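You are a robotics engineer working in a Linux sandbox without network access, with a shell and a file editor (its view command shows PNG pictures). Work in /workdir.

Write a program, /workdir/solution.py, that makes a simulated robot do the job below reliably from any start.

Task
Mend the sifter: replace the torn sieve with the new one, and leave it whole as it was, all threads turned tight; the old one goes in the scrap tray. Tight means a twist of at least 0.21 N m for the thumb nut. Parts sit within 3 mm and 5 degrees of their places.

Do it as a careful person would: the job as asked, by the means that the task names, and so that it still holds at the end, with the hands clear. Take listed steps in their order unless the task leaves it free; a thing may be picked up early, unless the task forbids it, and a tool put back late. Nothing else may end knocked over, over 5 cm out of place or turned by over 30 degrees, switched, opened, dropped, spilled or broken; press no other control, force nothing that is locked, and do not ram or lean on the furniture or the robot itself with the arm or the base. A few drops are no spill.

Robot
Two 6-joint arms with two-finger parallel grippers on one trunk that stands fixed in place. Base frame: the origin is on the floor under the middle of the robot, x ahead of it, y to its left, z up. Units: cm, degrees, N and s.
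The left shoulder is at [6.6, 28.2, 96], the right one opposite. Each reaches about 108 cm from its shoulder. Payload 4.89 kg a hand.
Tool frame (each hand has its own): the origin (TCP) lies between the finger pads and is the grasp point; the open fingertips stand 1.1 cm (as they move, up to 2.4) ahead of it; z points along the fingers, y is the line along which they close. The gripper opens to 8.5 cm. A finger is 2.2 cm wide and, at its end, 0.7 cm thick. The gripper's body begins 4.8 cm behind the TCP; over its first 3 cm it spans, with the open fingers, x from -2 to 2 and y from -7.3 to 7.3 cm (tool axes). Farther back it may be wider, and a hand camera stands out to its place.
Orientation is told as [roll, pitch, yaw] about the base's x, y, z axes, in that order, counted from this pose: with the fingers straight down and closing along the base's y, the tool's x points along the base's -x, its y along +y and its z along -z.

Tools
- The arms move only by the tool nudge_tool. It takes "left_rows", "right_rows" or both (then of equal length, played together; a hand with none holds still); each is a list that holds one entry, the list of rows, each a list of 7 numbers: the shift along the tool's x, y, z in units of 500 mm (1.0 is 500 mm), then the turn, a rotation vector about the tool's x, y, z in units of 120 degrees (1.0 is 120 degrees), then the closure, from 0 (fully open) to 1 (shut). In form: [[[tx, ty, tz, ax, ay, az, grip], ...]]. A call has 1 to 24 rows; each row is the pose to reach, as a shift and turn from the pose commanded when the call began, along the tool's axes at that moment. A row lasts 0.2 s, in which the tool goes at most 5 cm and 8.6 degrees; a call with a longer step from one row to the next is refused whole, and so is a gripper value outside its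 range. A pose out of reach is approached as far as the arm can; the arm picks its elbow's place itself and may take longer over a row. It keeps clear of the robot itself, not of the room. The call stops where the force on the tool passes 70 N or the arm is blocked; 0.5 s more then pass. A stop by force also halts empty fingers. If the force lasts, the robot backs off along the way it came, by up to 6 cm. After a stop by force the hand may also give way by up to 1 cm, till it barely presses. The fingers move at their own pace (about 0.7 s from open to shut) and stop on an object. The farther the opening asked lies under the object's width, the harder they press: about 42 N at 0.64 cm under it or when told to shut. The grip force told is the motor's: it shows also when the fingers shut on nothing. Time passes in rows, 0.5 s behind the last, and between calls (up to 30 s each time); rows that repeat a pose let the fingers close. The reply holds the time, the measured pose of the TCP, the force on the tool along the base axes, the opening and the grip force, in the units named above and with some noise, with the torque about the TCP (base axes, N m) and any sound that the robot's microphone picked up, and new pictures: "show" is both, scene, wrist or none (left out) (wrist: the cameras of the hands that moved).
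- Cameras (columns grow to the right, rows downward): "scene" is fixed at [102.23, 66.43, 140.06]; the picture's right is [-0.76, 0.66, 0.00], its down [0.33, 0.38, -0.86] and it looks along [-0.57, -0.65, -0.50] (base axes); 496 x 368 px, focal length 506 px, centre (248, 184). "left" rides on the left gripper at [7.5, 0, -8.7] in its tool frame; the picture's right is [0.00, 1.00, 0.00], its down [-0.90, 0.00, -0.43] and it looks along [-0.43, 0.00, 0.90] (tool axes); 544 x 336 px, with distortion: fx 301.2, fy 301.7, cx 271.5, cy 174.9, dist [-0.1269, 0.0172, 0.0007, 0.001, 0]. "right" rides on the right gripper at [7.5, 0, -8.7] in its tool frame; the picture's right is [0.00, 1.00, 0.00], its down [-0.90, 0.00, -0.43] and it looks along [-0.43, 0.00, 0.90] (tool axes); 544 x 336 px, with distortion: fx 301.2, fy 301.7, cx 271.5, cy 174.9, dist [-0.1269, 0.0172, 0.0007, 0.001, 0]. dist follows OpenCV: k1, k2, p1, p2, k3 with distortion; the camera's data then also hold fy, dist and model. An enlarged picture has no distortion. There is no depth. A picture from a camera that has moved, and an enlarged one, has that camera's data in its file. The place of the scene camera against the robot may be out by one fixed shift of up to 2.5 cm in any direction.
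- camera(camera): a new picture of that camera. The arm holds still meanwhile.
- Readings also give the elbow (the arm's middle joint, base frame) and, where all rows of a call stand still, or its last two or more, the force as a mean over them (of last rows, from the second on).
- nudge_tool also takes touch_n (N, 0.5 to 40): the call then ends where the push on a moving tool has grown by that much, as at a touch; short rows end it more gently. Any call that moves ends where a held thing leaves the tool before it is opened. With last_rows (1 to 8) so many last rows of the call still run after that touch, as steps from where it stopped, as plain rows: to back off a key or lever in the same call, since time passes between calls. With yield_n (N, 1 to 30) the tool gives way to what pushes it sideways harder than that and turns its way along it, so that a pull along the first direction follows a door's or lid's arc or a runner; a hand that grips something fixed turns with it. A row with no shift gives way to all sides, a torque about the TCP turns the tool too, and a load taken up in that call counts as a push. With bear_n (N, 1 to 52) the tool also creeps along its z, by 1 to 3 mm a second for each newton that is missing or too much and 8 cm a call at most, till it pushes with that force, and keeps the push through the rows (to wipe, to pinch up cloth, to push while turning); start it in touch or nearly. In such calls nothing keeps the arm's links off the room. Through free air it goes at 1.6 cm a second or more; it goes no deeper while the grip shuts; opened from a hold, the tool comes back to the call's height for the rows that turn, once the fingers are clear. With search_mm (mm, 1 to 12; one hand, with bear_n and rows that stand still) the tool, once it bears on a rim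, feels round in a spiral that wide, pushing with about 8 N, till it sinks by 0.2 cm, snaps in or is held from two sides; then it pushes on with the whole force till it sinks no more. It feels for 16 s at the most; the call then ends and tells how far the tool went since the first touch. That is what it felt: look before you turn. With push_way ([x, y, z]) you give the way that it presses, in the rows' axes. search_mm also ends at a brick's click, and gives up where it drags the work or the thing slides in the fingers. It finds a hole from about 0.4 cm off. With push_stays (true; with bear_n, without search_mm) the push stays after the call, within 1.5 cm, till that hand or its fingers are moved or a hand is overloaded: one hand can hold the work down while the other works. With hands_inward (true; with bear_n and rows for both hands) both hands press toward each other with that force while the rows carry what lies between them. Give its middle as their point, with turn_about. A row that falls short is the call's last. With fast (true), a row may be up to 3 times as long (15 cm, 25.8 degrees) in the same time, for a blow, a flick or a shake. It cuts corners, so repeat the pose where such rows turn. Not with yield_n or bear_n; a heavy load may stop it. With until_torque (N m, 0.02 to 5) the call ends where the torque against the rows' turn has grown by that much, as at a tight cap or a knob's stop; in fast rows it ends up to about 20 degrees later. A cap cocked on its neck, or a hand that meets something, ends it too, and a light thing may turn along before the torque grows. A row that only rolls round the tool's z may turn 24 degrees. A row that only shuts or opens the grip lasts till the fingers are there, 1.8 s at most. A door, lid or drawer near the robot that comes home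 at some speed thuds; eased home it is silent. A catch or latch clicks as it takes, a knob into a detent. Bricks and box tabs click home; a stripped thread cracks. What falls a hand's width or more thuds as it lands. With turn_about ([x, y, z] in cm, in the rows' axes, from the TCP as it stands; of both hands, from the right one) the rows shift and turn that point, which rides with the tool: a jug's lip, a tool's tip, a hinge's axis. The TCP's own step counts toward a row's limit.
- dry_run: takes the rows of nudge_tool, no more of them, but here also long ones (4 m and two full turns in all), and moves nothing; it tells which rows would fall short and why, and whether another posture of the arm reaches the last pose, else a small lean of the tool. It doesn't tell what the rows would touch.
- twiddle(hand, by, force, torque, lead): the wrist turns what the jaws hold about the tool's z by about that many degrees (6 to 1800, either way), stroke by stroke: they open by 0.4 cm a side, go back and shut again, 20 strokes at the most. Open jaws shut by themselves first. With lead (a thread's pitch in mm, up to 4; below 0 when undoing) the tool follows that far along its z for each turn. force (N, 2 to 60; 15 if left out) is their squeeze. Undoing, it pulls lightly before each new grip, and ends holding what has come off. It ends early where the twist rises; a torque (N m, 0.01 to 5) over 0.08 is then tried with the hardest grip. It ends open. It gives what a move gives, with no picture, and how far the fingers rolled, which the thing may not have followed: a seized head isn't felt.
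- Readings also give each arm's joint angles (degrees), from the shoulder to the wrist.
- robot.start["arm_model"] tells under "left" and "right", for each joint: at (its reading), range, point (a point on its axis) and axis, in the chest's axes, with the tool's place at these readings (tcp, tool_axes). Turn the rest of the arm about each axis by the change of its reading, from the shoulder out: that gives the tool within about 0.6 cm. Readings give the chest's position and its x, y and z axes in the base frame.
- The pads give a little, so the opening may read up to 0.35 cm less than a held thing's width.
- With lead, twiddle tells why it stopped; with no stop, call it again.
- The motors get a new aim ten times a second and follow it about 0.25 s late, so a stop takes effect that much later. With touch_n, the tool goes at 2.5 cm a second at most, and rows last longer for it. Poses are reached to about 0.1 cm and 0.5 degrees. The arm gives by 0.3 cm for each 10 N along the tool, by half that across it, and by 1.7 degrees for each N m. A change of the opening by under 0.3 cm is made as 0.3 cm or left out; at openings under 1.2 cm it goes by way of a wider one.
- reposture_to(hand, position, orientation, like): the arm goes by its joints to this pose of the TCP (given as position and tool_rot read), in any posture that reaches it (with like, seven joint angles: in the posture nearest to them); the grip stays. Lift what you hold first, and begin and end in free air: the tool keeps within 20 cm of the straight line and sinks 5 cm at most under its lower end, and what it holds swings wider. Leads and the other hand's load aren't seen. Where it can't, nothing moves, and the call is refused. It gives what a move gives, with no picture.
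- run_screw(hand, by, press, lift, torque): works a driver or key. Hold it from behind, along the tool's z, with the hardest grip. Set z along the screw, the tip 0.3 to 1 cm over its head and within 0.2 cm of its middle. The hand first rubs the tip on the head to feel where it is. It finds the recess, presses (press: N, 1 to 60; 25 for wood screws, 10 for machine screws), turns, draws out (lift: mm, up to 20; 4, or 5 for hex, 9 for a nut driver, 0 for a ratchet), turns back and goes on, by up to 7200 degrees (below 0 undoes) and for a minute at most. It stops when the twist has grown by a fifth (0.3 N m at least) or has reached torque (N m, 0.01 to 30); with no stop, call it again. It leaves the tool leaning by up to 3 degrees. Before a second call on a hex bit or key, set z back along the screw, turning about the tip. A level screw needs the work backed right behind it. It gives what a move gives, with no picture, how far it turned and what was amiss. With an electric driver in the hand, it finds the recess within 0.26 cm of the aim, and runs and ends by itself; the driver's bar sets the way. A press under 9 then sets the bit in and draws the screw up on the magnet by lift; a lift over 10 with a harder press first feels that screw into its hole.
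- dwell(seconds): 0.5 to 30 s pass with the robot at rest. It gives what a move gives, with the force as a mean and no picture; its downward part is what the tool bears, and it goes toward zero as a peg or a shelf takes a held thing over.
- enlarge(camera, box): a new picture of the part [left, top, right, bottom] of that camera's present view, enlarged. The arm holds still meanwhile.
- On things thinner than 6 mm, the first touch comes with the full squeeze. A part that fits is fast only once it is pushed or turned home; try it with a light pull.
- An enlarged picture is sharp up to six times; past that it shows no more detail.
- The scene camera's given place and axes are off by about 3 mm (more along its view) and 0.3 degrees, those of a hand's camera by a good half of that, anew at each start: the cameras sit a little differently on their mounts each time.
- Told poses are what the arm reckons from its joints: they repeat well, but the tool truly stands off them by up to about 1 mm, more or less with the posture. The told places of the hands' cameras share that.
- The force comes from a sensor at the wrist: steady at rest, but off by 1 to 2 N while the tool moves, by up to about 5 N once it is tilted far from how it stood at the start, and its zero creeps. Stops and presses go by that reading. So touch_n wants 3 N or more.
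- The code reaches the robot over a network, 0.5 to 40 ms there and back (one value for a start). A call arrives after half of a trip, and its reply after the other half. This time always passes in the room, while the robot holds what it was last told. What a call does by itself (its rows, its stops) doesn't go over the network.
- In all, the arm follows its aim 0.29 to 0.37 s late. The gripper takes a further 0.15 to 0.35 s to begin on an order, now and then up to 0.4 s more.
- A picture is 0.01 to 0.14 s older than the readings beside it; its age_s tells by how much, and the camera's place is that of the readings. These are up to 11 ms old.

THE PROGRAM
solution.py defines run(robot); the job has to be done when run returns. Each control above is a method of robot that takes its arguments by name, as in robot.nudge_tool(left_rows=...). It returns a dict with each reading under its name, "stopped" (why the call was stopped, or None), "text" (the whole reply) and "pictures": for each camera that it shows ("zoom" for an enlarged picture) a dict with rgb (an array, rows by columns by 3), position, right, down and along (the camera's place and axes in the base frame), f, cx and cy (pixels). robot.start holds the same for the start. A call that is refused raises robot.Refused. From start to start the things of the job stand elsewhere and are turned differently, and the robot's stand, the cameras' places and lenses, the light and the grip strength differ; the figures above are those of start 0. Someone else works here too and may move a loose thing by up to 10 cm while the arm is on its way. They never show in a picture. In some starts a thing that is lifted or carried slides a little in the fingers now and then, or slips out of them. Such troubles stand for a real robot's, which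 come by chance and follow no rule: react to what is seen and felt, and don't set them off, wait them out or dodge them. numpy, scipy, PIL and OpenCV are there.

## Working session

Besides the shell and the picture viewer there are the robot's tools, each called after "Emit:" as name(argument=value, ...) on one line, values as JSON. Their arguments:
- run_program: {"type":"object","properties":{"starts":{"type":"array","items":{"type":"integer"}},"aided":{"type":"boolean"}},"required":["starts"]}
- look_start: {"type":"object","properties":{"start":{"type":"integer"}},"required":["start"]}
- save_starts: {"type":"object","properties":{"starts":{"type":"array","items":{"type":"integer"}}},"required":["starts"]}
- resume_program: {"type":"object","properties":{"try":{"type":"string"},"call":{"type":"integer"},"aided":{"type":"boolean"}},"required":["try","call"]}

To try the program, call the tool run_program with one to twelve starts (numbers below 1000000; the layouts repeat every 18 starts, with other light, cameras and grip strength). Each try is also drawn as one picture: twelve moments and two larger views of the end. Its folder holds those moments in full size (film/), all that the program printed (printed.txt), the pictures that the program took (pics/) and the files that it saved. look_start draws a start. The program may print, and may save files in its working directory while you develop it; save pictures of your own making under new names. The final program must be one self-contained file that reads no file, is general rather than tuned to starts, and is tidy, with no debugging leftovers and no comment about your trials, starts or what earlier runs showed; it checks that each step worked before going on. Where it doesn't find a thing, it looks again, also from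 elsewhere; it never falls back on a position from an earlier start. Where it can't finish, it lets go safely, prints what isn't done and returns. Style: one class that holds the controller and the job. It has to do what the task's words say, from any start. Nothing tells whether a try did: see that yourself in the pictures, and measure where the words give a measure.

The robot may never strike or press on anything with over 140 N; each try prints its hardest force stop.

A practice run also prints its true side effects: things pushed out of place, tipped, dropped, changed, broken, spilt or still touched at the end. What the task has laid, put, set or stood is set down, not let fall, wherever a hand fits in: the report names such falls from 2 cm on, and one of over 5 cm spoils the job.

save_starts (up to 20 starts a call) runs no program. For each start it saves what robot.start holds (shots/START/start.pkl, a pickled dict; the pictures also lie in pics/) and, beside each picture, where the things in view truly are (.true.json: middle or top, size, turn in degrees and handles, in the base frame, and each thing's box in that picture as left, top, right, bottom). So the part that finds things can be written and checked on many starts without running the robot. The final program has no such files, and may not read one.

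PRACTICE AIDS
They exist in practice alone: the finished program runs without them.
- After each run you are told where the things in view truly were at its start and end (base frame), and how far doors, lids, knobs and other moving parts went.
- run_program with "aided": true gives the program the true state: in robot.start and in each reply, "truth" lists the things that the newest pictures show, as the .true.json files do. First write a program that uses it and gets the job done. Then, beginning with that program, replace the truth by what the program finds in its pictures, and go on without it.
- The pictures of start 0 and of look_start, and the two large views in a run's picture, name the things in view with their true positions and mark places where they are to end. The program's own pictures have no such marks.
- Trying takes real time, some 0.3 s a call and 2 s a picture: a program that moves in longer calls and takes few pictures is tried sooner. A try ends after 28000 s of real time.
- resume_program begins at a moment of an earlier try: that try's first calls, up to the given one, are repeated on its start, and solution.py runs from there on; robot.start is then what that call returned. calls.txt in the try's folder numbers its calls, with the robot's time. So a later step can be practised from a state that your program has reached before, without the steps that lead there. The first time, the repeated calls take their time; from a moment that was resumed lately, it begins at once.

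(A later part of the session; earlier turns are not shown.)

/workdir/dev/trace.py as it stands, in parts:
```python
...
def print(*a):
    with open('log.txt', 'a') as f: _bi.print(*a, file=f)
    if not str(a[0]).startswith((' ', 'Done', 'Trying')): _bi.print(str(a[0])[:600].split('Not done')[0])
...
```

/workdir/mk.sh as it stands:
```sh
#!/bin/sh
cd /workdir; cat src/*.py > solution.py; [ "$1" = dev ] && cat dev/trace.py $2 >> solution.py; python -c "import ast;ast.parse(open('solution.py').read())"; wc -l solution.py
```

```bash
cd /workdir && cat src/7_vision.py src/8_geom.py; cat /tmp/phase.py /tmp/stack.py /tmp/tq.py /tmp/x_twist3.py; cat dev/tr.sh
```

```text
    # ---- Pictures

    def _picture(self, points=None, hide_held=True):
        """A picture from the working hand's camera, enlarged round the given points if it pays."""
        arm, hand = self.arm, self._hand()
        camera = self._camera(arm.lens, hand @ arm.mount, hand)
        size = np.array(camera.free.shape[::-1])
        pixels = np.array([(0, 0), size]) if points is None else self._project(camera, points)
        low, high = (pixels.min(0) - 6).clip(0, size - 40), (pixels.max(0) + 6).clip(40, size)
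        if all(high - low < 0.75 * size):
            box = np.r_[low, np.maximum(high, low + 40)].astype(int).tolist()
            picture = self.robot.enlarge(camera=arm.name, box=box)["pictures"]["zoom"]
        else:
            picture = self.robot.camera(camera=arm.name)["pictures"][arm.name]
        view = self._camera(picture, self._camera_pose(picture), hand, hide_held)
        if arm.gains is None:
            arm.gains = self._white_balance(camera, arm.lens["rgb"])
        rgb = np.float32(picture["rgb"] / 255 * arm.gains).clip(0, 1)
        view.image = rgb / rgb.mean()
        view.hsv = cv2.cvtColor(cv2.GaussianBlur(rgb, (0, 0), 1.2), cv2.COLOR_RGB2HSV)
        view.hsv[..., 0] = self._wrap(view.hsv[..., 0])
        view.glare = (picture["rgb"].max(-1) > 250) & (view.free > 0)
        return view

    @staticmethod
    def _white_balance(view, rgb):
        """The gains that give the open fingers in a wide picture their true colour."""
        pixels = rgb[cv2.dilate(view.free, np.ones((15, 15), np.uint8)) == 0]
        gains = FINGER_COLOUR / pixels[pixels.sum(1) <= np.percentile(pixels.sum(1), 80)].mean(0)
        return gains / gains.mean()

    @staticmethod
    def _camera_pose(picture):
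        pose = np.eye(4)
        pose[:3] = np.c_[picture["right"], picture["down"], picture["along"], picture["position"]]
        return pose

    def _camera(self, lens, told, hand, hide_held=True):
        """A calibrated camera, with a mask of what the fingers and their load leave free."""
        view = SimpleNamespace(
            pose=told if self.arm.correction is None else told @ self.arm.correction,
            focal=np.array([lens["f"], lens.get("fy", lens["f"])]),
            centre=np.array([lens["cx"], lens["cy"]]), dist=lens.get("dist", np.zeros(5)),
            free=np.ones(lens["rgb"].shape[:2], np.uint8))
        inner = self._reading("grip_width") / 2
        tip = FINGERTIP - (inner / 3.9) ** 3
        for side in (-1, 1):
            for half, ys, zs in ((1.15, (inner - 0.05, inner + 1.0), (-tip, 2.0)),
                                 (1.3, (inner + 0.3, inner + 2.0), (0.8, 3.0)),
                                 (1.5, (inner + 0.8, 7.5), (3.0, 5.0))):
                box = [(x, side * y, z) for x in (-half, half) for y in ys for z in zs]
                self._mask(view, self._apply(hand, box))
        if self.held and hide_held:
            self._mask(view, self._apply(hand @ inv(self.grip), self._hull(self.held.shape, 0.2)))
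        return view

    def _centre_of(self, view, z):
        """The place at a height that the middle of a picture shows."""
        return self._along_ray(view, self._pose(*view.pose[:3, 3] + view.pose[:3, 2]), z)

    def _along_ray(self, view, pose, z):
        """A pose moved along the line of sight to a height."""
        ray = pose[:3, 3] - view.pose[:3, 3]
        return self._pose(*ray * (z - pose[2, 3]) / ray[2]) @ pose

    def _at_known_height(self, view, shape, pose, z):
        """A fitted pose moved to a height, along the line of sight to what shows of the thing."""
        shown = self._outline(view, shape, pose)[2]
        middle = self._pose(*shape.edges[0][shown].sum(0) / max(shown.sum(), 1))
        return self._along_ray(view, pose @ middle, (pose @ middle - pose)[2, 3] + z) @ inv(middle)

    def _mask(self, view, points):
        outline = cv2.convexHull(np.int32(self._project(view, points).clip(-9999, 9999)))
        cv2.fillConvexPoly(view.free, outline, 0)

    @staticmethod
    def _project(view, points):
        local = (points - view.pose[:3, 3]) @ view.pose[:3, :3]
        depth = np.maximum(local[..., 2], 0.5)
        x, y = local[..., 0] / depth, local[..., 1] / depth
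        k1, k2, p1, p2, k3 = view.dist
        r2 = x * x + y * y
        radial = 1 + r2 * (k1 + r2 * (k2 + r2 * k3))
        return view.centre + view.focal * np.stack(
            [x * radial + 2 * p1 * x * y + p2 * (r2 + 2 * x * x),
             y * radial + 2 * p2 * x * y + p1 * (r2 + 2 * y * y)], axis=-1)

    @staticmethod
    def _sample(image, pixels):
        """Values of an image at the given pixels, and zero outside it."""
        grid = np.float32(pixels).clip(-9, 9999).reshape(-1, 2)
        padded = np.resize(grid, (len(grid) // 1024 + 1, 1024, 2))
        values = cv2.remap(np.float32(image), padded, None, cv2.INTER_LINEAR)
        return values.reshape(-1, *image.shape[2:])[:len(grid)].reshape(
            pixels.shape[:-1] + image.shape[2:])

    @staticmethod
    def _coloured(view, colour):
        return (cv2.inRange(view.hsv, *np.float32(colour)) > 0) & (view.free > 0)

    @staticmethod
    def _scale(view, pose):
        """Pixels to a centimetre at a place."""
        return view.focal[0] / math.dist(view.pose[:3, 3], pose[:3, 3])

    @staticmethod
    def _gradients(view, blur):
        """The colour gradients to the right and downward, scaled to the height of a step."""
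        image = cv2.GaussianBlur(view.image, (0, 0), blur)
        return [cv2.Sobel(image, -1, *order, scale=blur * 0.31) for order in ((1, 0), (0, 1))]

    def _edge_strength(self, gradients, pixels, normals, length=0.0):
        """Squared contrast across the given normals, and in all directions together.

        Taking the mean over a length of each edge leaves out fine patterns like a sieve's mesh.
        """
        along = normals[..., ::-1] * (1, -1)
        stretch = np.array([pixels + t * along for t in np.linspace(-0.5, 0.5, 7 if length else 1)
                            * length])
        gx, gy = (self._sample(gradient, stretch).mean(0) for gradient in gradients)
        across = gx * normals[..., :1] + gy * normals[..., 1:]
        return (across ** 2).mean(-1), (gx ** 2 + gy ** 2).mean(-1)

    def _outline(self, view, shape, poses):
        """Pixels, normals and visibility of a shape's edge points at one pose or at many."""
        points = self._apply(poses, shape.edges[0])
        tangents, facing = (part @ poses[..., :3, :3].swapaxes(-1, -2) for part in shape.edges[1:])
        pixels = self._project(view, points)
        along = self._project(view, points + 0.01 * tangents) - pixels
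        normals = along[..., ::-1] * (1, -1) / (norm(along, axis=-1)[..., None] + 1e-9)
        shown = (facing * (view.pose[:3, 3] - points)).sum(-1) >= 0
        return pixels, normals, shown & (self._sample(view.free, pixels) > 0.99)

    def _fit(self, view, shape, start, freedom, slack=None):
        """Pull a shape onto a picture's edges.

        freedom gives the expected error of start along and about its own axes (zero holds it).
        Returns the pose and the share of the outline that the picture bears out.
        """
        scale, free = self._scale(view, start), np.flatnonzero(freedom)
        gradients = self._gradients(view, max(0.8, 0.02 * scale))
        noise, prior = max(0.6, 0.02 * scale), np.diag(np.take(freedom, free) ** -2.0)
        change, probe = np.zeros(6), np.diag([0.01] * 3 + [0.1] * 3)
        for shrink in (1.0, 1.0, 0.7, 0.5, 0.35, 0.25, 0.25):
            reach = max(2.5, (slack or 2 * shape.step) * scale * shrink)
            pose = start @ self._pose(*change)
            pixels, normals, shown = self._outline(view, shape, pose)
            offsets = np.arange(-math.ceil(reach) - 1, math.ceil(reach) + 2)
            across, total = self._edge_strength(
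                gradients, pixels[:, None] + offsets[:, None] * normals[:, None], normals[:, None],
                2 * shape.step * scale)
            height = np.sqrt(across)
            before, middle, after = height[:, :-2], height[:, 1:-1], height[:, 2:]
            peaks = (middle > before) & (middle >= after) & (across > 0.7 * total)[:, 1:-1]
            merit = peaks * np.minimum(middle, 0.4) * np.exp(-(offsets[1:-1] / reach) ** 2)
            best = np.arange(len(pixels)), merit.argmax(1)
            bend = np.minimum(before - 2 * middle + after, -1e-9)[best]
            error = offsets[1:-1][best[1]] + ((before - after)[best] / (2 * bend)).clip(-1, 1)
            strength = middle[best] * peaks[best] * shown
            weight = strength ** 2 / (strength ** 2 + 0.01) / (1 + (2.5 * error / reach) ** 2)
            weight *= 20 / len(pixels) / noise ** 2
            nudged = np.array([start @ self._pose(*(change + probe[k])) for k in free])
            moved = self._project(view, self._apply(nudged, shape.edges[0])) - pixels
            slope = (moved * normals).sum(-1) / probe[free, free][:, None]
            change[free] += np.linalg.solve((slope * weight) @ slope.T + prior,
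                                            (slope * weight) @ error - prior @ change[free])
        borne_out = (strength > 0.04) & (np.abs(error) < max(1.2, 0.07 * scale))
        return start @ self._pose(*change), borne_out.sum() / max(shown.sum(), 0.5 * len(shown))

    def _detect(self, view, shape, near, reach, askew=False):
        """Things of a shape within reach of a pose, the clearest first.

        They are taken to have its height and tilt, unless they may lie askew.
        """
        found, turn = [], 5.0 if shape.period else 0
        for start, step in self._candidates(view, shape, near, reach, askew):
            z = start[2, 3]
            starts = [self._along_ray(view, start, z + error)
                      for error in ((0, -0.6, 0.6) if self.arm.correction is None else (0,))]
            if askew and shape is self.shapes["nut on edge"]:
                starts.append(start @ self._pose(x=-0.7, yaw=180))
            pose, support = self._best_fit(view, shape, starts, (1, 1, 0.3, 0, 0, turn), 2 * step)
            found.append((self._at_known_height(view, shape, pose, z), support))
            if askew:
                fit = start, 0.0
                for spread in (1.0, 0.6, 0.4, 0.25)[:4 if reach < 3 else 2]:
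                    starts = [self._along_ray(view, fit[0], fit[0][2, 3] + 1.3 * spread * rise)
                              @ self._pose(0, 0, 0, *np.multiply(tilt, spread))
                              for rise in (0, 1, -1) for tilt in TILTS]
                    fit = self._best_fit(view, shape, starts, (1, 1, 1.5, 10, 10, turn),
                                         3 * step * spread)
                lead = 0.1 if abs(fit[0][2, 3] - z) < 0.5 else 0.0
                on_table = math.isclose(z, TABLE + shape.height)
                if fit[1] > support + (lead if on_table else -0.03) and fit[0][2, 2] > 0.56:
                    found[-1] = fit
        return sorted((fit for fit in found if fit[1] >= GLIMPSED), key=lambda fit: -fit[1])

    def _best_fit(self, view, shape, starts, freedom, slack=None):
        """The best fit from several starts, of which the first is the likeliest.

        A middling fit may have caught on a neighbouring edge, so it is shaken a little.
        """
        def best(fits):
            return max(fits, key=lambda fit: fit[1] + 0.04 * (fit is fits[0]))

        fit = best([self._fit(view, shape, start, freedom, slack) for start in starts])
        shakes = self._ring(shape.step, count=6)[0] if 0.4 < fit[1] < 0.88 else []
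        return best([fit] + [self._fit(view, shape, fit[0] @ self._pose(*shake), freedom,
                                       0.6 * shape.step) for shake in shakes])

    def _candidates(self, view, shape, near, reach, askew):
        """The poses on a grid round a pose that suit a picture best, and the grid's step."""
        step = max(shape.step, 1.2 / self._scale(view, near), reach / 130)
        line = np.arange(-reach, reach + step, step)
        shifts = self._grid(line, line, 0).reshape(-1, 3)
        if askew and (shape.radius < 4 or reach == HEAP_REACH):
            shifts = shifts[self._sample(self.table_room, (near[:3, 3] + shifts)[:, :2]
                                         - MAP_CORNER) > 0]
        coloured = self._coloured(view, shape.colour) | view.glare
        gradients = self._gradients(view, max(0.8, 0.6 * step * self._scale(view, near)))
        scores, best = np.full(len(shifts), -1.0), np.zeros((len(shifts), 4, 4))
        for attitude in self._attitudes(shape, reach, askew):
            probes = shifts[:, None] + self._apply(near @ attitude, shape.probes)
            colour = self._sample(coloured, self._project(view, probes)).mean(1)
            likely = np.flatnonzero(colour > 0.6)
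            for first in range(0, len(likely), 4000):
                batch = likely[first:first + 4000]
                poses = np.tile(near @ attitude, (len(batch), 1, 1))
                poses[:, :3, 3] += shifts[batch]
                pixels, normals, shown = self._outline(view, shape, poses)
                across, total = self._edge_strength(gradients, pixels, normals)
                score = ((2 * across - total) / (total + 0.02) * shown).mean(1)
                better = score > scores[batch]
                best[batch[better]], scores[batch[better]] = poses[better], score[better]
        for _ in range(6):
            if scores.max(initial=0) < 0.1:
                break
            index = scores.argmax()
            yield best[index], step
            scores[norm(shifts - shifts[index], axis=1) < 0.5 * shape.radius + step] = -1

    def _attitudes(self, shape, reach, askew):
        """The turns in which to look for a shape, and for a lost sieve or lid the tilts too."""
        step = 30 // (shape.radius + max(shape.centres))
        turns = min(shape.period / 2, 180 if askew else 6 * reach) // step
        for turn in np.arange(-turns, turns + 1):
            yield self._pose(yaw=turn * step)
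        if askew and reach == HEAP_REACH and shape.radius > 4:
            for tilt, yaw in itertools.product((25, 45), range(0, 360, 20)):
                angle = math.radians(tilt)
                rise = shape.radius * math.sin(angle) - shape.height * (1 - math.cos(angle))
                yield self._pose(z=rise, pitch=tilt, yaw=yaw)

    # ---- Geometry

    @staticmethod
    def _pose(x=0.0, y=0.0, z=0.0, roll=0.0, pitch=0.0, yaw=0.0):
        pose = np.eye(4)
        pose[:3, :3] = Rotation.from_euler("xyz", (roll, pitch, yaw), degrees=True).as_matrix()
        pose[:3, 3] = x, y, z
        return pose

    @staticmethod
    def _values(pose):
        """The six numbers that _pose takes."""
        return np.r_[pose[:3, 3], Rotation.from_matrix(pose[:3, :3]).as_euler("xyz", degrees=True)]

    @staticmethod
    def _apply(pose, points):
        return np.asarray(points) @ pose[..., :3, :3].swapaxes(-1, -2) + pose[..., None, :3, 3]

    @staticmethod
    def _apart(first, second):
        """Level distance between two poses."""
        return math.dist(first[:2, 3], second[:2, 3])

    @staticmethod
    def _wrap(angle):
        return (angle + 180.0) % 360.0 - 180.0

    @staticmethod
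    def _at_height(pose, z):
        pose = pose.copy()
        pose[2, 3] = z
        return pose

    def _with_yaw(self, pose, yaw):
        """An upright pose at the same place."""
        return self._pose(*pose[:3, 3], yaw=yaw)

    @staticmethod
    def _grid(x, y, z):
        """Level points in rows by y and columns by x."""
        return np.stack(np.meshgrid(x, y, [z]), axis=-1)[:, :, 0]

    @staticmethod
    def _ring(radius, z=0.0, count=36, x=0.0, facing=0):
        """Points, tangents and the side from which each shows (outward 1, inward -1, any 0)."""
        angle = np.linspace(0, 2 * np.pi, count, endpoint=False) + 0.1
        out = np.c_[np.cos(angle), np.sin(angle), np.zeros(count)]
        return np.array([out * radius + (x, 0, z), np.cross((0, 0, 1), out), out * facing])

    @staticmethod
    def _rectangle(half_x, half_y, corner, spacing):
        """The straight parts of a level rectangle, laid out as in _ring."""
        rows = []
        for along, length, width in (((1, 0, 0), half_x, half_y), ((0, 1, 0), half_y, half_x)):
            along, across = np.array(along), np.cross((0, 0, 1), along)
            for t in np.linspace(corner - length, length - corner, round(2 * length / spacing)):
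                rows += [(along * t + across * side, along, (0, 0, 0)) for side in (-width, width)]
        return np.array(rows).swapaxes(0, 1)

    def _make_shapes(self):
        """What each kind of thing looks like, the room that it takes and how it is gripped."""
        ring, rectangle = self._ring, self._rectangle

        def shape(edges, probes, colour, step, radius, height, period=0, centres=(0,),
                  shifts=(0,), **more):
            return SimpleNamespace(
                edges=np.concatenate(edges, axis=1), probes=probes[0], colour=colour, step=step,
                radius=radius, height=height, period=period, centres=centres, shifts=shifts,
                **more)

        def nut(edges, probes, height, depth, period=0, **lie):
            return shape(edges, probes, GREY, 0.12, 1.5, height, period, shifts=(0, -0.7, 0.7),
                         pinch=(0.0, depth), width=2.95, squeeze=2.6, opening=4.6,
                         lie=self._pose(**lie))

        rim = [ring(5.02, 0, 48), ring(4.76, 0, 48), ring(4.68, -3.15, 48, facing=-1)]
        wall = dict(pinch=(4.85, -1.25), width=0.4, squeeze=0.0, opening=2.5)
        tip = [ring(0.275, 0, 24), ring(0.4, -0.125, 24, facing=-1)]
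        holes = [ring(0.48, 0, 24, x) for x in (-ROD_OFFSET, ROD_OFFSET)]
        arcs = [ring(radius, z, facing=1) @ self._pose(pitch=-90)[:3, :3]
                for radius, z in ((1.49, 0.2), (1.49, -0.9), (0.9, -1.4))]
        ends = [np.array([[(x, y, 0)], [(1, 0, 0)], [(0, 0, 0)]]) for y in (-1.49, 1.49)
                for x in np.linspace(-0.75, 0.05, 6)]
        for edge in arcs + ends:
            edge[0] -= (0, 0, 1.49)
        return {
            "nut": nut([ring(1.49), ring(0.415, 0, 24), ring(1.47, -1.1, 24, facing=1)],
                       ring(0.95, 0, 8), 1.6, -0.6),
            "nut on edge": nut(arcs + ends, ring(0.4, -0.1, 8, -0.35), 2.98, -1.49, 360,
                               x=0.2, z=-1.49, pitch=90),
            "upturned nut": nut([ring(1.49, -0.5), ring(0.9), ring(0.42, -0.1, 24),
                                 ring(1.47, -1.6, 24, facing=1)],
                                ring(0.95, -0.3, 8), 1.6, -0.75, z=-1.6, pitch=180),
            "bar": shape([rectangle(9.5, 1.3, 0.3, 0.8), *holes], ring(0.6, 0, 6), PALE, 0.25,
                         2.0, 1.4, 180, (-8, -4, 0, 4, 8), (0, -4, 4, -8.7, 8.7),
                         pinch=(0.0, -0.5), width=2.65, squeeze=2.15, opening=4.6),
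            "lid": shape([ring(1.47, -0.05), ring(4.88, -2.1), ring(5.03, -2.25)],
                         ring(0.8, 0, 8), GREY, 0.2, 5.05, 3.0,
                         pinch=(0.0, -0.8), width=3.0, squeeze=2.5, opening=4.8),
            "sieve": shape(rim, ring(1.5, -3.0, 8), GREY, 0.2, 5.0, 3.9, **wall),
            "torn sieve": shape(rim, ring(2.5, -3.0, 8), DULL, 0.2, 5.0, 3.9, **wall),
            "tray": shape([rectangle(7.5, 7.5, 1.5, 1.0)], ring(3.5, -2.6, 8), RED, 0.4,
                          9.5, 3.0, 90),
            "bare rod": shape([*tip, ring(0.76, -2.3, 24)], ring(0.1, 0, 3), GREY, 0.06, 0.8, 2.3),
            "rod in bar": shape([*tip, ring(0.5, -0.9, 24, facing=1)], ring(0.1, 0, 3), GREY,
                                0.06, 0.8, 0.9),
        }

    def _hull(self, shape, margin):
        """Points round the top and the bottom of a shape, in its own frame."""
        return np.concatenate([self._ring(shape.radius + margin, z, 12, x)[0]
                               for x in shape.centres for z in (0.0, -shape.height)])


def run(robot):
    SifterMender(robot).run()
import pickle,glob,re,math,sys
wrap=lambda a:(a+180)%360-180
for d in sorted(glob.glob(sys.argv[1])):
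    try: T=pickle.load(open(d+'/trace.pkl','rb'))['truth']; L=open(d+'/log.txt').read()
    except Exception: continue
    ck={m[2]:int(m[1]) for m in re.finditer(r'CK (\d+) (.*)',L)}
    if 'screw the second nut tight' not in ck or 'unscrew the first nut' not in ck or re.search('Trying again to (un)?screw',L): continue
    sy=None; out=[]
    def nuts(lo,hi):
        global sy
        r=[]
        s={}
        for c,s1,t in T:
            s={**s,**s1}
            if not any(k.endswith('_position') for k in s): continue
            for x in t:
                if x['name']=='sifter stand': sy=x['yaw']
            if lo<c<=hi:
                arm=min(('left','right'),key=lambda a:s.get(a+'_position',[0,0,999])[2]); p=s[arm+'_position']
                n=[x for x in t if x['name']=='thumb nut' and math.dist(x['centre'][:2],p[:2])<2.5]
                b=[x for x in t if x['name']=='clamp bar']
                if n: r.append((c,wrap(n[0]['yaw']-sy),n[0]['centre'][2],s[arm+'_tool_rot'][2],n[0]['yaw'],b[0]['centre'][2] if b else 0))
        return r
    for off,on in (((ck['unscrew the first nut'],ck['unscrew the second nut']),(ck['screw the first nut tight'],ck['screw the second nut tight'])),((ck['unscrew the second nut'],ck['take off the clamp bar']),(ck['screw the second nut tight'],9999))):
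        a=nuts(*off); b=nuts(*on)
        rod=[x for x in a if 95<x[2]<97]; held=[x for x in a if x[2]>97.2]; up=[x for x in b if x[2]>97.2]; down=[x for x in b if 95<x[2]<97]
        if not(rod and held and up and down): continue
        out.append('off %4.0f | n-h %4.0f -> %4.0f | on %4.0f z%.1f %4.0f .. seat %4.0f %4.0f z%.1f bar%.1f'%(rod[-1][1],wrap(held[-1][4]-held[-1][3]),wrap(up[-1][4]-up[-1][3]),down[0][1],down[0][2],down[1][1],down[-2][1],down[-1][1],down[-1][2],down[-1][5]))
    print(d[5:].replace('_start',' '),'  ||  '.join(out))
import pickle,glob,re,math,sys
wrap=lambda a:(a+180)%360-180
for d in sorted(glob.glob(sys.argv[1])):
    try: T=pickle.load(open(d+'/trace.pkl','rb'))['truth']; L=open(d+'/log.txt').read()
    except Exception: continue
    ck={m[2]:int(m[1]) for m in re.finditer(r'CK (\d+) (.*)',L)}
    if 'screw the second nut tight' not in ck or 'unscrew the first nut' not in ck or re.search('Trying again to (un)?screw',L): continue
    def at(c0):
        S={}
        for c,s,t in T:
            if c<=c0:
                for x in t:
                    if 'centre' in x: S[x['name']]=x
        f=lambda n:'%d%s'%(round(S[n]['centre'][2]*10)%10,'/'*S[n]['tilt'])
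        b,s=S['clamp bar'],S['sifter stand']
        return ''.join(f(n) for n in('new sieve','red sieve','sieve lid','clamp bar')),S
    a,b=ck['screw the first nut tight'],ck['screw the second nut tight']
    S=at(9999)[1]; sy=S['sifter stand']['yaw']
    ns=[x for c,s,t in T[-3:] for x in t if x['name']=='thumb nut']
    n={tuple(round(v) for v in x['centre'][:2]):(wrap(x['yaw']-sy)) for x in ns}
    print(d[5:].replace('_start',' '),'%-7s'*5%tuple(at(c)[0] for c in (a,b-25,b,b+55,9999)),'yaw new %d red %d lid %d'%tuple(wrap(S[k]['yaw']-sy) for k in ('new sieve','red sieve','sieve lid')),[int(v) for v in n.values()])
import re,glob,sys
for f in sorted(glob.glob('runs/05[3-9]*/log.txt')):
    out=[]
    for l in open(f):
        m=re.search(r'turn\((\w+) nut \S+ -47 2\) -> (\w+) <(\S+) (\S+) (\S+)\|(\S+) (\S+) (\S+)> F\[(.*?)\] T(\S+)',l)
        if m:
            F=eval(m[9]); out.append('%s%s %.2f %.0fN %.0f°'%(m[1][0],m[2][0],float(m[10]),(F[0]**2+F[1]**2)**.5,(y0-float(m[8]))%360))
        m=re.search(r'close_on.*\|\S+ \S+ (\S+)>',l)
        if m: y0=float(m[1])
    print(f[14:18],' | '.join(out))


def run(robot):
    import glob
    r = robot.camera(camera='scene')
    st = [x for x in r['truth'] if x['name'] == 'sifter stand'][0]
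    now = robot.start
    R = _R(robot); R.start = _pk.load(open('/workdir/shots/9010/start.pkl', 'rb'))
    m = SifterMender(R); m.state = {**R.start, **now}; m.arm = m.arms[0]
    m.stand = m._pose(yaw=st['yaw']); m.torn.mounted = False; m.new.mounted = True
    for a in m.arms: a.opening = FULL_OPENING
    y0 = m._values(m.stand)[5]
    m._set_stand(m._pose(*st['centre'][:2], m.stand[2, 3], yaw=y0 + (st['yaw'] - y0 + 90) % 180 - 90))
    for n in m.nuts:
        n.mounted = True; n.shape = n.lies[0]; n.pose = m.stand @ n.seat; n.spot = None
    def rel(nut):
        tr = m.robot.camera(camera='scene')['truth'] + m.robot.camera(camera=m.arm.name)['truth']
        s = [x for x in tr if x['name'] == 'sifter stand'][0]
        k = min([x for x in tr if x['name'] == 'thumb nut'], key=lambda x: math.dist(x['centre'][:2], nut.pose[:2, 3]))
        return (k['yaw'] - s['yaw']), s['yaw']
    for nut in m.nuts:
        work = m._plan_turning(nut)
        mid = (work.low + work.high) / 2
        m._surround(nut, work, mid)
        r0, s0 = rel(nut)
        m._close_on(nut, 0.0)
        out = ['%s end=0 (stand %d) loosened %+d' % (nut.name, s0, m._wrap(rel(nut)[0] - r0))]
        for thr in (0.12, 0.17, 0.21, 0.26, 0.30, 0.34, 0.42):
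            m._regrip(nut, work, m._yaw_within(work), 0.0)
            pre = m._reading('ft_torque')[2]
            y0 = m._values(m._hand())[5]
            stopped = False
            for _ in range(3):
                stopped = stopped or m._turn(nut, work, -23, 1, until_torque=float(max(0.03, thr - m._reading('ft_torque')[2])))
            r, s = rel(nut)
            out.append('thr %.2f pre %.2f hand %.0f %s rel %+d stand %d T %.2f' % (thr, pre, m._wrap(m._values(m._hand())[5] - y0), stopped, m._wrap(r - r0), s, m._reading('ft_torque')[2]))
        _bi.print('\n  '.join(out))
        m._release()
WHICH = ('8025',)
for d in runs/$1_*; do f=$d/log.txt; [ -f $f ] || f=$d/printed.txt; echo "${d#*start} $(grep -c '^Done' $f) $(grep -h '^Trying\|^Giving\|^While\|^Traceback' $f | sed 's/Trying again to //' | cut -c1-110 | tr '\n' ';')"; done
```

```bash
cd /workdir && ./mk.sh dev
```

```text
1561 solution.py
```

Emit:
run_program(starts=[9000,9002,9003,9008,9010,8040,3039,8025], aided=true)

```text
start 9000: the program ran to its end; ended at 1026 s after 572 calls; force stops 0; side effects: none; picture: runs/075_start9000/film.png
truly, at the start (base frame, cm): sifter stand middle [55.7, 17.3, 86.0], turned -62.0 degrees; sieve pan middle [55.7, 17.3, 79.7], turned -62.0 degrees; blue sieve middle [55.7, 17.3, 82.9], turned -62.0 degrees; new sieve middle [36.6, 32.4, 77.9], turned -114.0 degrees; red sieve middle [55.7, 17.3, 89.3], turned -62.0 degrees; sieve lid middle [55.7, 17.3, 92.2], turned -62.0 degrees; clamp bar middle [55.7, 17.3, 94.4], turned -62.0 degrees; thumb nut middle [51.8, 24.4, 95.9], turned -62.0 degrees; thumb nut middle [59.5, 10.3, 95.9], turned -62.0 degrees; torn sieve middle [55.7, 17.3, 86.1], turned -62.0 degrees; scrap tray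 top [79.9, -5.0, 76.4], turned -45.0 degrees
truly, at the end (base frame, cm): sifter stand middle [55.9, 17.4, 86.0], turned -61.0 degrees; sieve pan middle [55.9, 17.4, 79.7], turned -61.0 degrees; blue sieve middle [55.9, 17.4, 82.9], turned -61.0 degrees; new sieve middle [55.9, 17.4, 86.1], turned 179.0 degrees; red sieve middle [55.9, 17.4, 89.3], turned -61.0 degrees; sieve lid middle [55.9, 17.5, 92.2], turned -65.0 degrees; clamp bar middle [55.9, 17.4, 94.4], turned 119.0 degrees; thumb nut middle [52.0, 24.4, 95.9], turned 114.0 degrees; thumb nut middle [59.8, 10.4, 95.9], turned 23.0 degrees; torn sieve middle [79.7, -4.8, 78.3], turned -25.0 degrees; scrap tray top [79.9, -5.0, 76.4], turned -45.0 degrees

start 9002: the program ran to its end; ended at 958 s after 549 calls; force stops 0; side effects: none; picture: runs/075_start9002/film.png
truly, at the start (base frame, cm): sifter stand middle [66.5, 19.6, 86.0], turned -53.0 degrees; sieve pan middle [66.5, 19.6, 79.7], turned -53.0 degrees; blue sieve middle [66.5, 19.6, 82.9], turned -53.0 degrees; new sieve middle [50.2, 37.3, 77.9], turned 60.0 degrees; red sieve middle [66.5, 19.6, 89.3], turned -53.0 degrees; sieve lid middle [66.5, 19.6, 92.2], turned -53.0 degrees; clamp bar middle [66.5, 19.6, 94.4], turned -53.0 degrees; thumb nut middle [61.7, 26.0, 95.9], turned -53.0 degrees; thumb nut middle [71.4, 13.3, 95.9], turned -53.0 degrees; torn sieve middle [66.5, 19.6, 86.1], turned -53.0 degrees; scrap tray top [87.0, -5.0, 76.4], turned -45.0 degrees
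truly, at the end (base frame, cm): sifter stand middle [66.4, 19.8, 86.0], turned -54.0 degrees; sieve pan middle [66.3, 19.9, 79.7], turned -53.0 degrees; blue sieve middle [66.3, 19.9, 82.9], turned -53.0 degrees; new sieve middle [66.3, 19.9, 86.1], turned 6.0 degrees; red sieve middle [66.3, 19.9, 89.3], turned -53.0 degrees; sieve lid middle [66.3, 19.9, 92.2], turned -55.0 degrees; clamp bar middle [66.3, 19.7, 94.4], turned -54.0 degrees; thumb nut middle [61.7, 26.3, 95.9], turned 23.0 degrees; thumb nut middle [71.1, 13.3, 95.9], turned 26.0 degrees; torn sieve middle [86.9, -4.7, 78.3], turned -94.0 degrees

start 9003: the program ran to its end; ended at 966 s after 556 calls; force stops 0; side effects: none; picture: runs/075_start9003/film.png
truly, at the start (base frame, cm): sifter stand middle [56.5, 10.3, 86.0], turned -14.0 degrees; sieve pan middle [56.5, 10.3, 79.7], turned -14.0 degrees; blue sieve middle [56.5, 10.3, 82.9], turned -14.0 degrees; new sieve middle [68.1, 35.9, 77.9], turned -71.0 degrees; red sieve middle [56.5, 10.3, 89.3], turned -14.0 degrees; sieve lid middle [56.5, 10.3, 92.2], turned -14.0 degrees; clamp bar middle [56.5, 10.3, 94.4], turned -14.0 degrees; thumb nut middle [48.7, 12.2, 95.9], turned -14.0 degrees; thumb nut middle [64.3, 8.4, 95.9], turned -14.0 degrees; torn sieve middle [56.5, 10.3, 86.1], turned -14.0 degrees; scrap tray top [79.9, -5.0, 76.4], turned -45.0 degrees
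truly, at the end (base frame, cm): sifter stand middle [56.5, 10.2, 86.0], turned -14.0 degrees; sieve pan middle [56.5, 10.2, 79.7], turned -14.0 degrees; blue sieve middle [56.5, 10.2, 82.9], turned -14.0 degrees; new sieve middle [56.5, 10.2, 86.1], turned -89.0 degrees; red sieve middle [56.5, 10.1, 89.3], turned 1.0 degrees; sieve lid middle [56.5, 10.1, 92.2], turned -14.0 degrees; clamp bar middle [56.5, 10.1, 94.4], turned -14.0 degrees; thumb nut middle [48.7, 12.1, 95.9], turned 65.0 degrees; thumb nut middle [64.2, 8.3, 95.9], turned 65.0 degrees; torn sieve middle [79.6, -5.0, 78.3], turned -35.0 degrees; scrap tray top [79.9, -5.0, 76.4], turned -45.0 degrees

start 9008: the program ran to its end; ended at 1006 s after 561 calls; force stops 0; side effects: none; picture: runs/075_start9008/film.png
truly, at the start (base frame, cm): sifter stand middle [64.7, 14.8, 86.0], turned 3.0 degrees; sieve pan middle [64.7, 14.8, 79.7], turned 3.0 degrees; blue sieve middle [64.7, 14.8, 82.9], turned 3.0 degrees; new sieve middle [42.6, 26.3, 77.9], turned -178.0 degrees; red sieve middle [64.7, 14.8, 89.3], turned 3.0 degrees; sieve lid middle [64.7, 14.8, 92.2], turned 3.0 degrees; clamp bar middle [64.7, 14.8, 94.4], turned 3.0 degrees; thumb nut middle [56.7, 14.3, 95.9], turned 3.0 degrees; thumb nut middle [72.6, 15.2, 95.9], turned 3.0 degrees; torn sieve middle [64.7, 14.8, 86.1], turned 3.0 degrees; scrap tray top [79.9, -5.0, 76.4], turned -45.0 degrees
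truly, at the end (base frame, cm): sifter stand middle [64.6, 14.7, 86.0], turned 4.0 degrees; sieve pan middle [64.6, 14.6, 79.7], turned 4.0 degrees; blue sieve middle [64.6, 14.6, 82.9], turned 4.0 degrees; new sieve middle [64.6, 14.6, 86.1], turned -176.0 degrees; red sieve middle [64.6, 14.6, 89.3], turned 170.0 degrees; sieve lid middle [64.6, 14.5, 92.2], turned 6.0 degrees; clamp bar middle [64.6, 14.7, 94.4], turned 4.0 degrees; thumb nut middle [56.6, 14.2, 95.9], turned 78.0 degrees; thumb nut middle [72.6, 15.2, 95.9], turned 74.0 degrees; torn sieve middle [79.7, -5.0, 78.3], turned -15.0 degrees; scrap tray top [79.9, -5.0, 76.4], turned -45.0 degrees

start 9010: the program ran to its end; ended at 944 s after 544 calls; force stops 0; side effects: none; picture: runs/075_start9010/film.png
truly, at the start (base frame, cm): sifter stand middle [68.3, 19.0, 86.0], turned -4.0 degrees; sieve pan middle [68.3, 19.0, 79.7], turned -4.0 degrees; blue sieve middle [68.3, 19.0, 82.9], turned -4.0 degrees; new sieve middle [58.0, 35.9, 77.9], turned -125.0 degrees; red sieve middle [68.3, 19.0, 89.3], turned -4.0 degrees; sieve lid middle [68.3, 19.0, 92.2], turned -4.0 degrees; clamp bar middle [68.3, 19.0, 94.4], turned -4.0 degrees; thumb nut middle [60.3, 19.6, 95.9], turned -4.0 degrees; thumb nut middle [76.3, 18.4, 95.9], turned -4.0 degrees; torn sieve middle [68.3, 19.0, 86.1], turned -4.0 degrees; scrap tray top [83.4, -1.4, 76.4], turned -45.0 degrees
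truly, at the end (base frame, cm): sifter stand middle [68.4, 19.3, 86.0], turned -3.0 degrees; sieve pan middle [68.4, 19.2, 79.7], turned -3.0 degrees; blue sieve middle [68.4, 19.2, 82.9], turned -3.0 degrees; new sieve middle [68.4, 19.3, 86.1], turned -123.0 degrees; red sieve middle [68.4, 19.3, 89.3], turned -3.0 degrees; sieve lid middle [68.4, 19.3, 92.2], turned -3.0 degrees; clamp bar middle [68.4, 19.3, 94.4], turned -3.0 degrees; thumb nut middle [60.4, 19.7, 95.9], turned 76.0 degrees; thumb nut middle [76.4, 18.8, 95.9], turned 78.0 degrees; torn sieve middle [83.2, -1.3, 78.3], turned -34.0 degrees; scrap tray top [83.4, -1.4, 76.4], turned -45.0 degrees

start 8040: the program ran to its end; ended at 1040 s after 573 calls; force stops 0; side effects: none; picture: runs/075_start8040/film.png
truly, at the start (base frame, cm): sifter stand middle [75.9, 15.8, 86.0], turned -59.0 degrees; sieve pan middle [75.9, 15.8, 79.7], turned -59.0 degrees; blue sieve middle [75.9, 15.8, 82.9], turned -59.0 degrees; new sieve middle [63.8, 34.9, 77.9], turned -14.0 degrees; red sieve middle [75.9, 15.8, 89.3], turned -59.0 degrees; sieve lid middle [75.9, 15.8, 92.2], turned -59.0 degrees; clamp bar middle [75.9, 15.8, 94.4], turned -59.0 degrees; thumb nut middle [71.7, 22.7, 95.9], turned -59.0 degrees; thumb nut middle [80.0, 9.0, 95.9], turned -59.0 degrees; torn sieve middle [75.9, 15.8, 86.1], turned -59.0 degrees; scrap tray top [94.0, -12.0, 76.4], turned -45.0 degrees
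truly, at the end (base frame, cm): sifter stand middle [75.6, 15.8, 86.0], turned -58.0 degrees; sieve pan middle [75.5, 15.7, 79.7], turned -58.0 degrees; blue sieve middle [75.5, 15.7, 82.9], turned -58.0 degrees; new sieve middle [75.5, 15.7, 86.1], turned -73.0 degrees; red sieve middle [75.5, 15.8, 89.3], turned -58.0 degrees; sieve lid middle [75.5, 15.7, 92.2], turned -58.0 degrees; clamp bar middle [75.6, 15.7, 94.4], turned -58.0 degrees; thumb nut middle [71.4, 22.6, 95.9], turned 20.0 degrees; thumb nut middle [79.8, 9.0, 95.9], turned 24.0 degrees; torn sieve middle [93.9, -11.9, 78.3], turned -95.0 degrees

start 3039: the program ran to its end; ended at 1047 s after 581 calls; force stops 0; side effects: none; picture: runs/075_start3039/film.png
truly, at the start (base frame, cm): sifter stand middle [72.0, 5.2, 86.0], turned -81.0 degrees; sieve pan middle [72.0, 5.2, 79.7], turned -81.0 degrees; blue sieve middle [72.0, 5.2, 82.9], turned -81.0 degrees; new sieve middle [57.8, 24.4, 77.9], turned 155.0 degrees; red sieve middle [72.0, 5.2, 89.3], turned -81.0 degrees; sieve lid middle [72.0, 5.2, 92.2], turned -81.0 degrees; clamp bar middle [72.0, 5.2, 94.4], turned -81.0 degrees; thumb nut middle [70.7, 13.1, 95.9], turned -81.0 degrees; thumb nut middle [73.3, -2.7, 95.9], turned -81.0 degrees; torn sieve middle [72.0, 5.2, 86.1], turned -81.0 degrees; scrap tray top [94.0, -12.0, 76.4], turned -45.0 degrees
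truly, at the end (base frame, cm): sifter stand middle [71.9, 5.3, 86.0], turned -80.0 degrees; sieve pan middle [72.0, 5.2, 79.7], turned -79.0 degrees; blue sieve middle [72.0, 5.2, 82.9], turned -79.0 degrees; new sieve middle [72.0, 5.2, 86.1], turned 71.0 degrees; red sieve middle [72.0, 5.2, 89.3], turned -79.0 degrees; sieve lid middle [72.0, 5.3, 92.2], turned -78.0 degrees; clamp bar middle [71.9, 5.4, 94.4], turned -80.0 degrees; thumb nut middle [70.6, 13.2, 95.9], turned -2.0 degrees; thumb nut middle [73.3, -2.6, 95.9], turned 169.0 degrees; torn sieve middle [93.8, -12.1, 78.3], turned -53.0 degrees; scrap tray top [94.0, -12.0, 76.4], turned -45.0 degrees

start 8025: the program ran to its end; ended at 1001 s after 570 calls; force stops 0; side effects: none; picture: runs/075_start8025/film.png
truly, at the start (base frame, cm): sifter stand middle [72.0, 5.2, 86.0], turned -81.0 degrees; sieve pan middle [72.0, 5.2, 79.7], turned -81.0 degrees; blue sieve middle [72.0, 5.2, 82.9], turned -81.0 degrees; new sieve middle [57.8, 24.4, 77.9], turned 155.0 degrees; red sieve middle [72.0, 5.2, 89.3], turned -81.0 degrees; sieve lid middle [72.0, 5.2, 92.2], turned -81.0 degrees; clamp bar middle [72.0, 5.2, 94.4], turned -81.0 degrees; thumb nut middle [70.7, 13.1, 95.9], turned -81.0 degrees; thumb nut middle [73.3, -2.7, 95.9], turned -81.0 degrees; torn sieve middle [72.0, 5.2, 86.1], turned -81.0 degrees; scrap tray top [94.0, -12.0, 76.4], turned -45.0 degrees
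truly, at the end (base frame, cm): sifter stand middle [72.2, 5.3, 86.0], turned -81.0 degrees; sieve pan middle [72.2, 5.3, 79.7], turned -81.0 degrees; blue sieve middle [72.2, 5.3, 82.9], turned -81.0 degrees; new sieve middle [72.2, 5.3, 86.1], turned 69.0 degrees; red sieve middle [72.2, 5.3, 89.3], turned -81.0 degrees; sieve lid middle [72.3, 5.3, 92.2], turned -81.0 degrees; clamp bar middle [72.2, 5.4, 94.4], turned -81.0 degrees; thumb nut middle [71.0, 13.2, 95.9], turned 1.0 degrees; thumb nut middle [73.3, -2.6, 95.9], turned 1.0 degrees; torn sieve middle [94.0, -12.1, 78.3], turned -55.0 degrees; scrap tray top [94.0, -12.0, 76.4], turned -45.0 degrees
```

```bash
cd /workdir; sh dev/tr.sh 075; cat > /tmp/tq2.py <<'E'
import re,glob,sys
for f in sorted(glob.glob(sys.argv[1]+'/log.txt')):
    out=[]
    for l in open(f):
        m=re.search(r'turn\((\w+) nut \S+ -(47|19) 2\) -> (\w+) <(\S+) (\S+) (\S+)\|(\S+) (\S+) (\S+)> F\[(.*?)\] T(\S+) w(\S+)',l)
        if m:
            F=eval(m[10]); out.append('%s%s%s %.2f %.0f°'%(m[1][0],'F' if m[2]=='47' else 'p',m[3][0],float(m[11]),(y0-float(m[9]))%360)); g=m[12]
        m=re.search(r'close_on.*\|\S+ \S+ (\S+)>',l)
        if m: y0=float(m[1])
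    print(f[14:18],g,' | '.join(out))
E
python /tmp/tq2.py 'runs/075*'; grep -h 'weave\|line_up' runs/075_start9008/log.txt runs/075_start9003/log.txt; grep -h NOTE runs/075*/log.txt | sed 's/.*NOTE//' | sed 's/[0-9.]\+/N/g' | sort | uniq -c | sort -rn | head -30
```

```text
3039 15 
8025 15 
8040 15 
9000 15 put on the clamp bar: the clamp bar is not held by its middle;
9002 15 
9003 15 put on the upper sieve: the upper sieve is not where it was;
9008 15 put on the upper sieve: the upper sieve is not where it was;
9010 15 
3039 3.00/43 fFT -0.30 22° | fpT -0.37 1° | sFT -0.13 8° | spT -0.27 1° | fFT -0.34 17° | fpT -0.42 2° | sFT -0.17 15° | spT -0.42 2°
8025 2.92/41 fFT -0.24 29° | fpT -0.29 1° | sFT -0.14 19° | spT -0.26 0° | fFT -0.21 13° | fpT -0.34 12° | sFT -0.34 2° | spT -0.35 1°
8040 3.00/44 fFT -0.12 19° | fpT -0.17 1° | sFT -0.26 21° | spT -0.31 1° | fFT -0.28 2° | fpT -0.32 1° | sFT -0.21 17° | spT -0.38 1°
9000 2.99/42 fFT -0.20 23° | fpT -0.31 1° | sFT -0.13 32° | spT -0.36 1° | fFT -0.31 3° | fpT -0.16 0° | sFT -0.34 1° | spT -0.33 1°
9002 2.99/41 fFT -0.25 24° | fpT -0.34 1° | sFT -0.14 32° | spT -0.36 1° | fFT -0.33 1° | fpT -0.30 1° | sFT -0.37 1° | spT -0.30 1°
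9003 2.89/43 fFT -0.21 22° | fpT -0.31 1° | sFT -0.17 18° | spT -0.16 0° | fFT -0.25 1° | fpT -0.31 1° | sFT -0.20 4° | spT -0.35 2°
9008 2.93/43 fFT -0.27 36° | fpT -0.43 1° | sFT -0.25 26° | spT -0.37 1° | fFT -0.30 24° | fpT -0.38 1° | sFT -0.24 3° | spT -0.35 1°
9010 2.92/38 fFT -0.17 17° | fpT -0.19 1° | sFT -0.35 43° | spT -0.29 1° | fFT -0.28 2° | fpT -0.31 1° | sFT -0.15 3° | spT -0.32 1°
   459.6 c246 weave(<64.60 14.63 84.90|0.0 0.0 3.3>) -> 0.00 
   459.6 c247 weave(<68.13 23.84 101.56|0.1 -0.1 3.1>) -> 92.29 
   459.6 c247 line_up(<64.60 14.63 88.10|0.0 0.0 3.3>) -> <64.60 14.63 88.10|0.0 0.0 1.0> 
   541.9 c285 weave(<64.58 14.60 88.10|0.0 0.0 3.3>) -> -90.59 
   541.9 c286 weave(<68.98 6.06 101.61|-0.1 -0.0 2.9>) -> 158.88 
   541.9 c286 line_up(<64.58 14.60 91.30|0.0 0.0 3.3>) -> <64.58 14.60 91.30|0.0 0.0 8.8> 
   443.7 c243 weave(<56.35 10.22 84.90|0.0 0.0 -13.3>) -> 179.30 
   443.7 c244 weave(<57.98 0.47 101.70|0.2 0.2 -13.1>) -> 18.62 
   443.7 c244 line_up(<56.35 10.22 88.10|0.0 0.0 -13.3>) -> <56.35 10.22 88.10|0.0 0.0 -17.7> 
   519.5 c279 weave(<56.40 10.18 88.10|0.0 0.0 -13.3>) -> 13.75 
   519.5 c280 weave(<58.17 0.67 101.63|-0.1 0.1 -13.6>) -> 107.28 
   519.5 c280 line_up(<56.40 10.18 91.30|0.0 0.0 -13.3>) -> <56.40 10.18 91.30|0.0 0.0 -16.9> 
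```

```bash
cd /workdir && tail -3 runs/075_start9010/calls.txt | cut -c1-150; ls shots | tr '\n' ' '; ./mk.sh dev /tmp/x_twist3.py; grep -n 'Trying' -B12 -A6 runs/075_start9003/log.txt | cut -c1-220 | head -60
```

```text
542 937.3 s nudge_tool
543 938.7 s nudge_tool
544 944.2 s nudge_tool
0 1 10 11 12 13 14 15 16 17 2 3 3030 4 5 5000 5001 5002 5003 5004 5005 5006 5007 5008 5009 5010 5011 5012 5013 5014 5015 5016 5017 5018 5020 5021 5022 5023 5024 5025 5026 5027 5028 5029 5030 5031 5032 5033 5034 5035 5036 5037 5038 5039 5040 5041 5042 5043 5044 5045 5046 5047 5048 5049 5050 5051 5052 5053 5054 5055 5056 5057 5058 5059 5060 5061 5062 5063 5064 5065 5066 5067 5068 5069 5070 5071 5072 5073 5074 5075 5076 5077 5078 5079 5080 5081 5082 5083 5084 5085 5086 5087 5088 5089 5090 5091 5092 5093 5094 5095 5096 5097 5098 5099 5100 5101 5102 5103 5104 5105 5106 5107 5108 5109 5110 5111 5112 5113 5114 5115 5116 5117 5118 5119 5120 5121 5122 5123 5124 5125 5126 5127 5128 5129 5130 5131 5132 5133 5134 5135 5136 5137 5138 5139 5140 5141 5142 5143 5144 5145 5146 5147 5148 5149 5150 5151 5152 5153 5154 5155 5156 5157 5158 5159 6 7 8 9 9010 1600 solution.py
207-   457.8 c249 lower(<57.90 14.82 88.61|-0.2 0.3 -17.6> 1.50 1.20) -> 0.01 <57.96 14.76 88.62|-0.4 0.4 -17.9> F[-0.3, -0.2, 0.4] T-0.02 w0.46/40
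208-   457.8 GAUGE new sieve <0.02 0.00 0.06|0.1 0.1 0.0> q0.80/0.88 w0.46 v60 
209-   457.8 c250 set_down(<56.35 10.22 88.10|0.0 0.0 -17.7> 0.70) -> 0.11 <57.96 14.76 88.62|-0.4 0.4 -17.9> F[-0.3, -0.2, 0.4] T-0.02 w0.46/40
210-   462.9 c253 release() -> None <57.96 14.79 100.22|-0.4 0.3 -17.9> F[-0.1, -0.5, -0.3] T-0.01 w1.79/0
211-   462.9 c254 detect(view61 sieve <56.35 10.22 88.10|0.0 0.0 -17.7> 1.50 False) -> ((<56.37 10.22 88.10|0.0 0.0 -17.7>,0.97)) 
212-   462.9 c254 confirm(new sieve <56.35 10.22 88.10|0.0 0.0 -17.7> 0.30) -> None 
213-Done: put on the new sieve
214-  CK 254 put on the upper sieve
215-   466.4 c256 detect(view62 sieve <52.92 37.01 79.90|0.0 0.0 20.0> 1.50 False) -> () 
216-   468.8 c258 detect(view63 sieve <52.92 37.01 79.90|0.0 0.0 20.0> 1.50 False) -> () 
217-   472.8 c260 detect(view64 sieve <52.92 37.01 79.90|0.0 0.0 20.0> 1.50 False) -> () 
218-   476.8 c262 detect(view65 sieve <52.92 37.01 79.90|0.0 0.0 20.0> 1.50 False) -> () 
219:Trying again to put on the upper sieve: the upper sieve is not where it was
220-   479.0 c264 detect(view66 sieve <68.50 34.34 79.90|0.0 0.0 0.0> 28.36 True) -> ((<79.27 29.28 77.59|-2.5 0.7 0.2>,0.80),(<60.05 40.45 79.90|0.0 0.0 0.0>,0.78),(<58.03 7.30 80.95|-9.4 8.2 -2.0>,0.63)) 
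221-   479.0 c264 detect(view66 sieve <52.92 37.01 79.90|0.0 0.0 0.0> 10 True) -> ((<60.07 40.44 79.90|0.0 0.0 0.0>,0.82)) 
222-   479.0 c264 detect(view66 sieve <56.26 10.05 91.30|0.0 0.0 -13.3> 10 True) -> ((<56.03 11.76 88.30|-12.6 -8.6 -11.2>,0.70),(<54.39 12.19 93.26|-3.7 26.1 -73.3>,0.57)) 
223-   479.0 c264 detect(view66 sieve <56.26 10.05 88.50|0.0 0.0 -13.3> 10 True) -> ((<56.45 9.99 87.65|-1.1 -0.7 -13.3>,0.80),(<55.27 15.19 90.18|4.0 51.4 106.8>,0.64),(<56.44 12.99 89.63|-7.5 7.9 10.4>,0.59)) 
224-   500.2 c266 detect(view67 sieve <60.07 40.44 79.90|0.0 0.0 0.0> 2.00 True) -> ((<60.18 40.46 79.90|0.0 0.0 0.0>,0.99),(<58.26 41.48 78.96|-14.5 -5.8 1.4>,0.57)) 
225-  FOUND upper sieve sieve <60.18 40.46 79.90|0.0 0.0 0.0> views 66-67 33s red(60.3 40.5 77.9 y19 t0)
```

Emit:
resume_program(try="075_start9010", call=544, aided=true)

```text
start 9010: the program ran to its end; ended at 1096 s after 152 calls; force stops 0; side effects: none; picture: runs/076_start9010/film.png
truly, at the start (base frame, cm): sifter stand middle [68.3, 19.0, 86.0], turned -4.0 degrees; sieve pan middle [68.3, 19.0, 79.7], turned -4.0 degrees; blue sieve middle [68.3, 19.0, 82.9], turned -4.0 degrees; new sieve middle [58.0, 35.9, 77.9], turned -125.0 degrees; red sieve middle [68.3, 19.0, 89.3], turned -4.0 degrees; sieve lid middle [68.3, 19.0, 92.2], turned -4.0 degrees; clamp bar middle [68.3, 19.0, 94.4], turned -4.0 degrees; thumb nut middle [60.3, 19.6, 95.9], turned -4.0 degrees; thumb nut middle [76.3, 18.4, 95.9], turned -4.0 degrees; torn sieve middle [68.3, 19.0, 86.1], turned -4.0 degrees; scrap tray top [83.4, -1.4, 76.4], turned -45.0 degrees
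truly, at the end (base frame, cm): sifter stand middle [68.4, 19.4, 86.0], turned -3.0 degrees; sieve pan middle [68.4, 19.4, 79.7], turned -3.0 degrees; blue sieve middle [68.4, 19.4, 82.9], turned -3.0 degrees; new sieve middle [68.4, 19.4, 86.1], turned -123.0 degrees; red sieve middle [68.4, 19.4, 89.3], turned -3.0 degrees; sieve lid middle [68.4, 19.4, 92.2], turned -3.0 degrees; clamp bar middle [68.4, 19.5, 94.4], turned -3.0 degrees; thumb nut middle [60.4, 19.8, 95.9], turned 74.0 degrees; thumb nut middle [76.4, 18.9, 95.9], turned 76.0 degrees; torn sieve middle [83.2, -1.3, 78.3], turned -34.0 degrees; scrap tray top [83.4, -1.4, 76.4], turned -45.0 degrees; scrap tray middle [83.4, -1.4, 77.5], turned -45.0 degrees; oval steel dish middle [99.2, 19.3, 76.8], turned 53.0 degrees; dropper bottle middle [112.8, 17.3, 77.2], turned 126.0 degrees
first nut end=0 (stand -3) loosened +0
  thr 0.12 pre 0.02 hand -0 True rel +0 stand -3 T -0.06
  thr 0.17 pre 0.00 hand -0 True rel +0 stand -3 T -0.03
  thr 0.21 pre 0.02 hand -0 True rel +0 stand -3 T 0.01
  thr 0.26 pre 0.06 hand -0 True rel +1 stand -4 T -0.04
  thr 0.30 pre -0.08 hand -22 True rel -1 stand -4 T -0.08
  thr 0.34 pre -0.04 hand -1 True rel -1 stand -4 T -0.27
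  thr 0.42 pre 0.07 hand -1 True rel -2 stand -4 T -0.15
second nut end=0 (stand -4) loosened +0
  thr 0.12 pre 0.03 hand -0 True rel +0 stand -3 T -0.26
  thr 0.17 pre 0.01 hand -0 True rel +0 stand -3 T -0.13
  thr 0.21 pre -0.04 hand -0 True rel +0 stand -3 T -0.08
  thr 0.26 pre 0.01 hand -0 True rel +0 stand -3 T -0.12
  thr 0.30 pre 0.09 hand -0 True rel +0 stand -3 T -0.10
  thr 0.34 pre -0.02 hand -1 True rel +0 stand -3 T -0.26
  thr 0.42 pre -0.02 hand -21 True rel -2 stand -3 T 0.00
```

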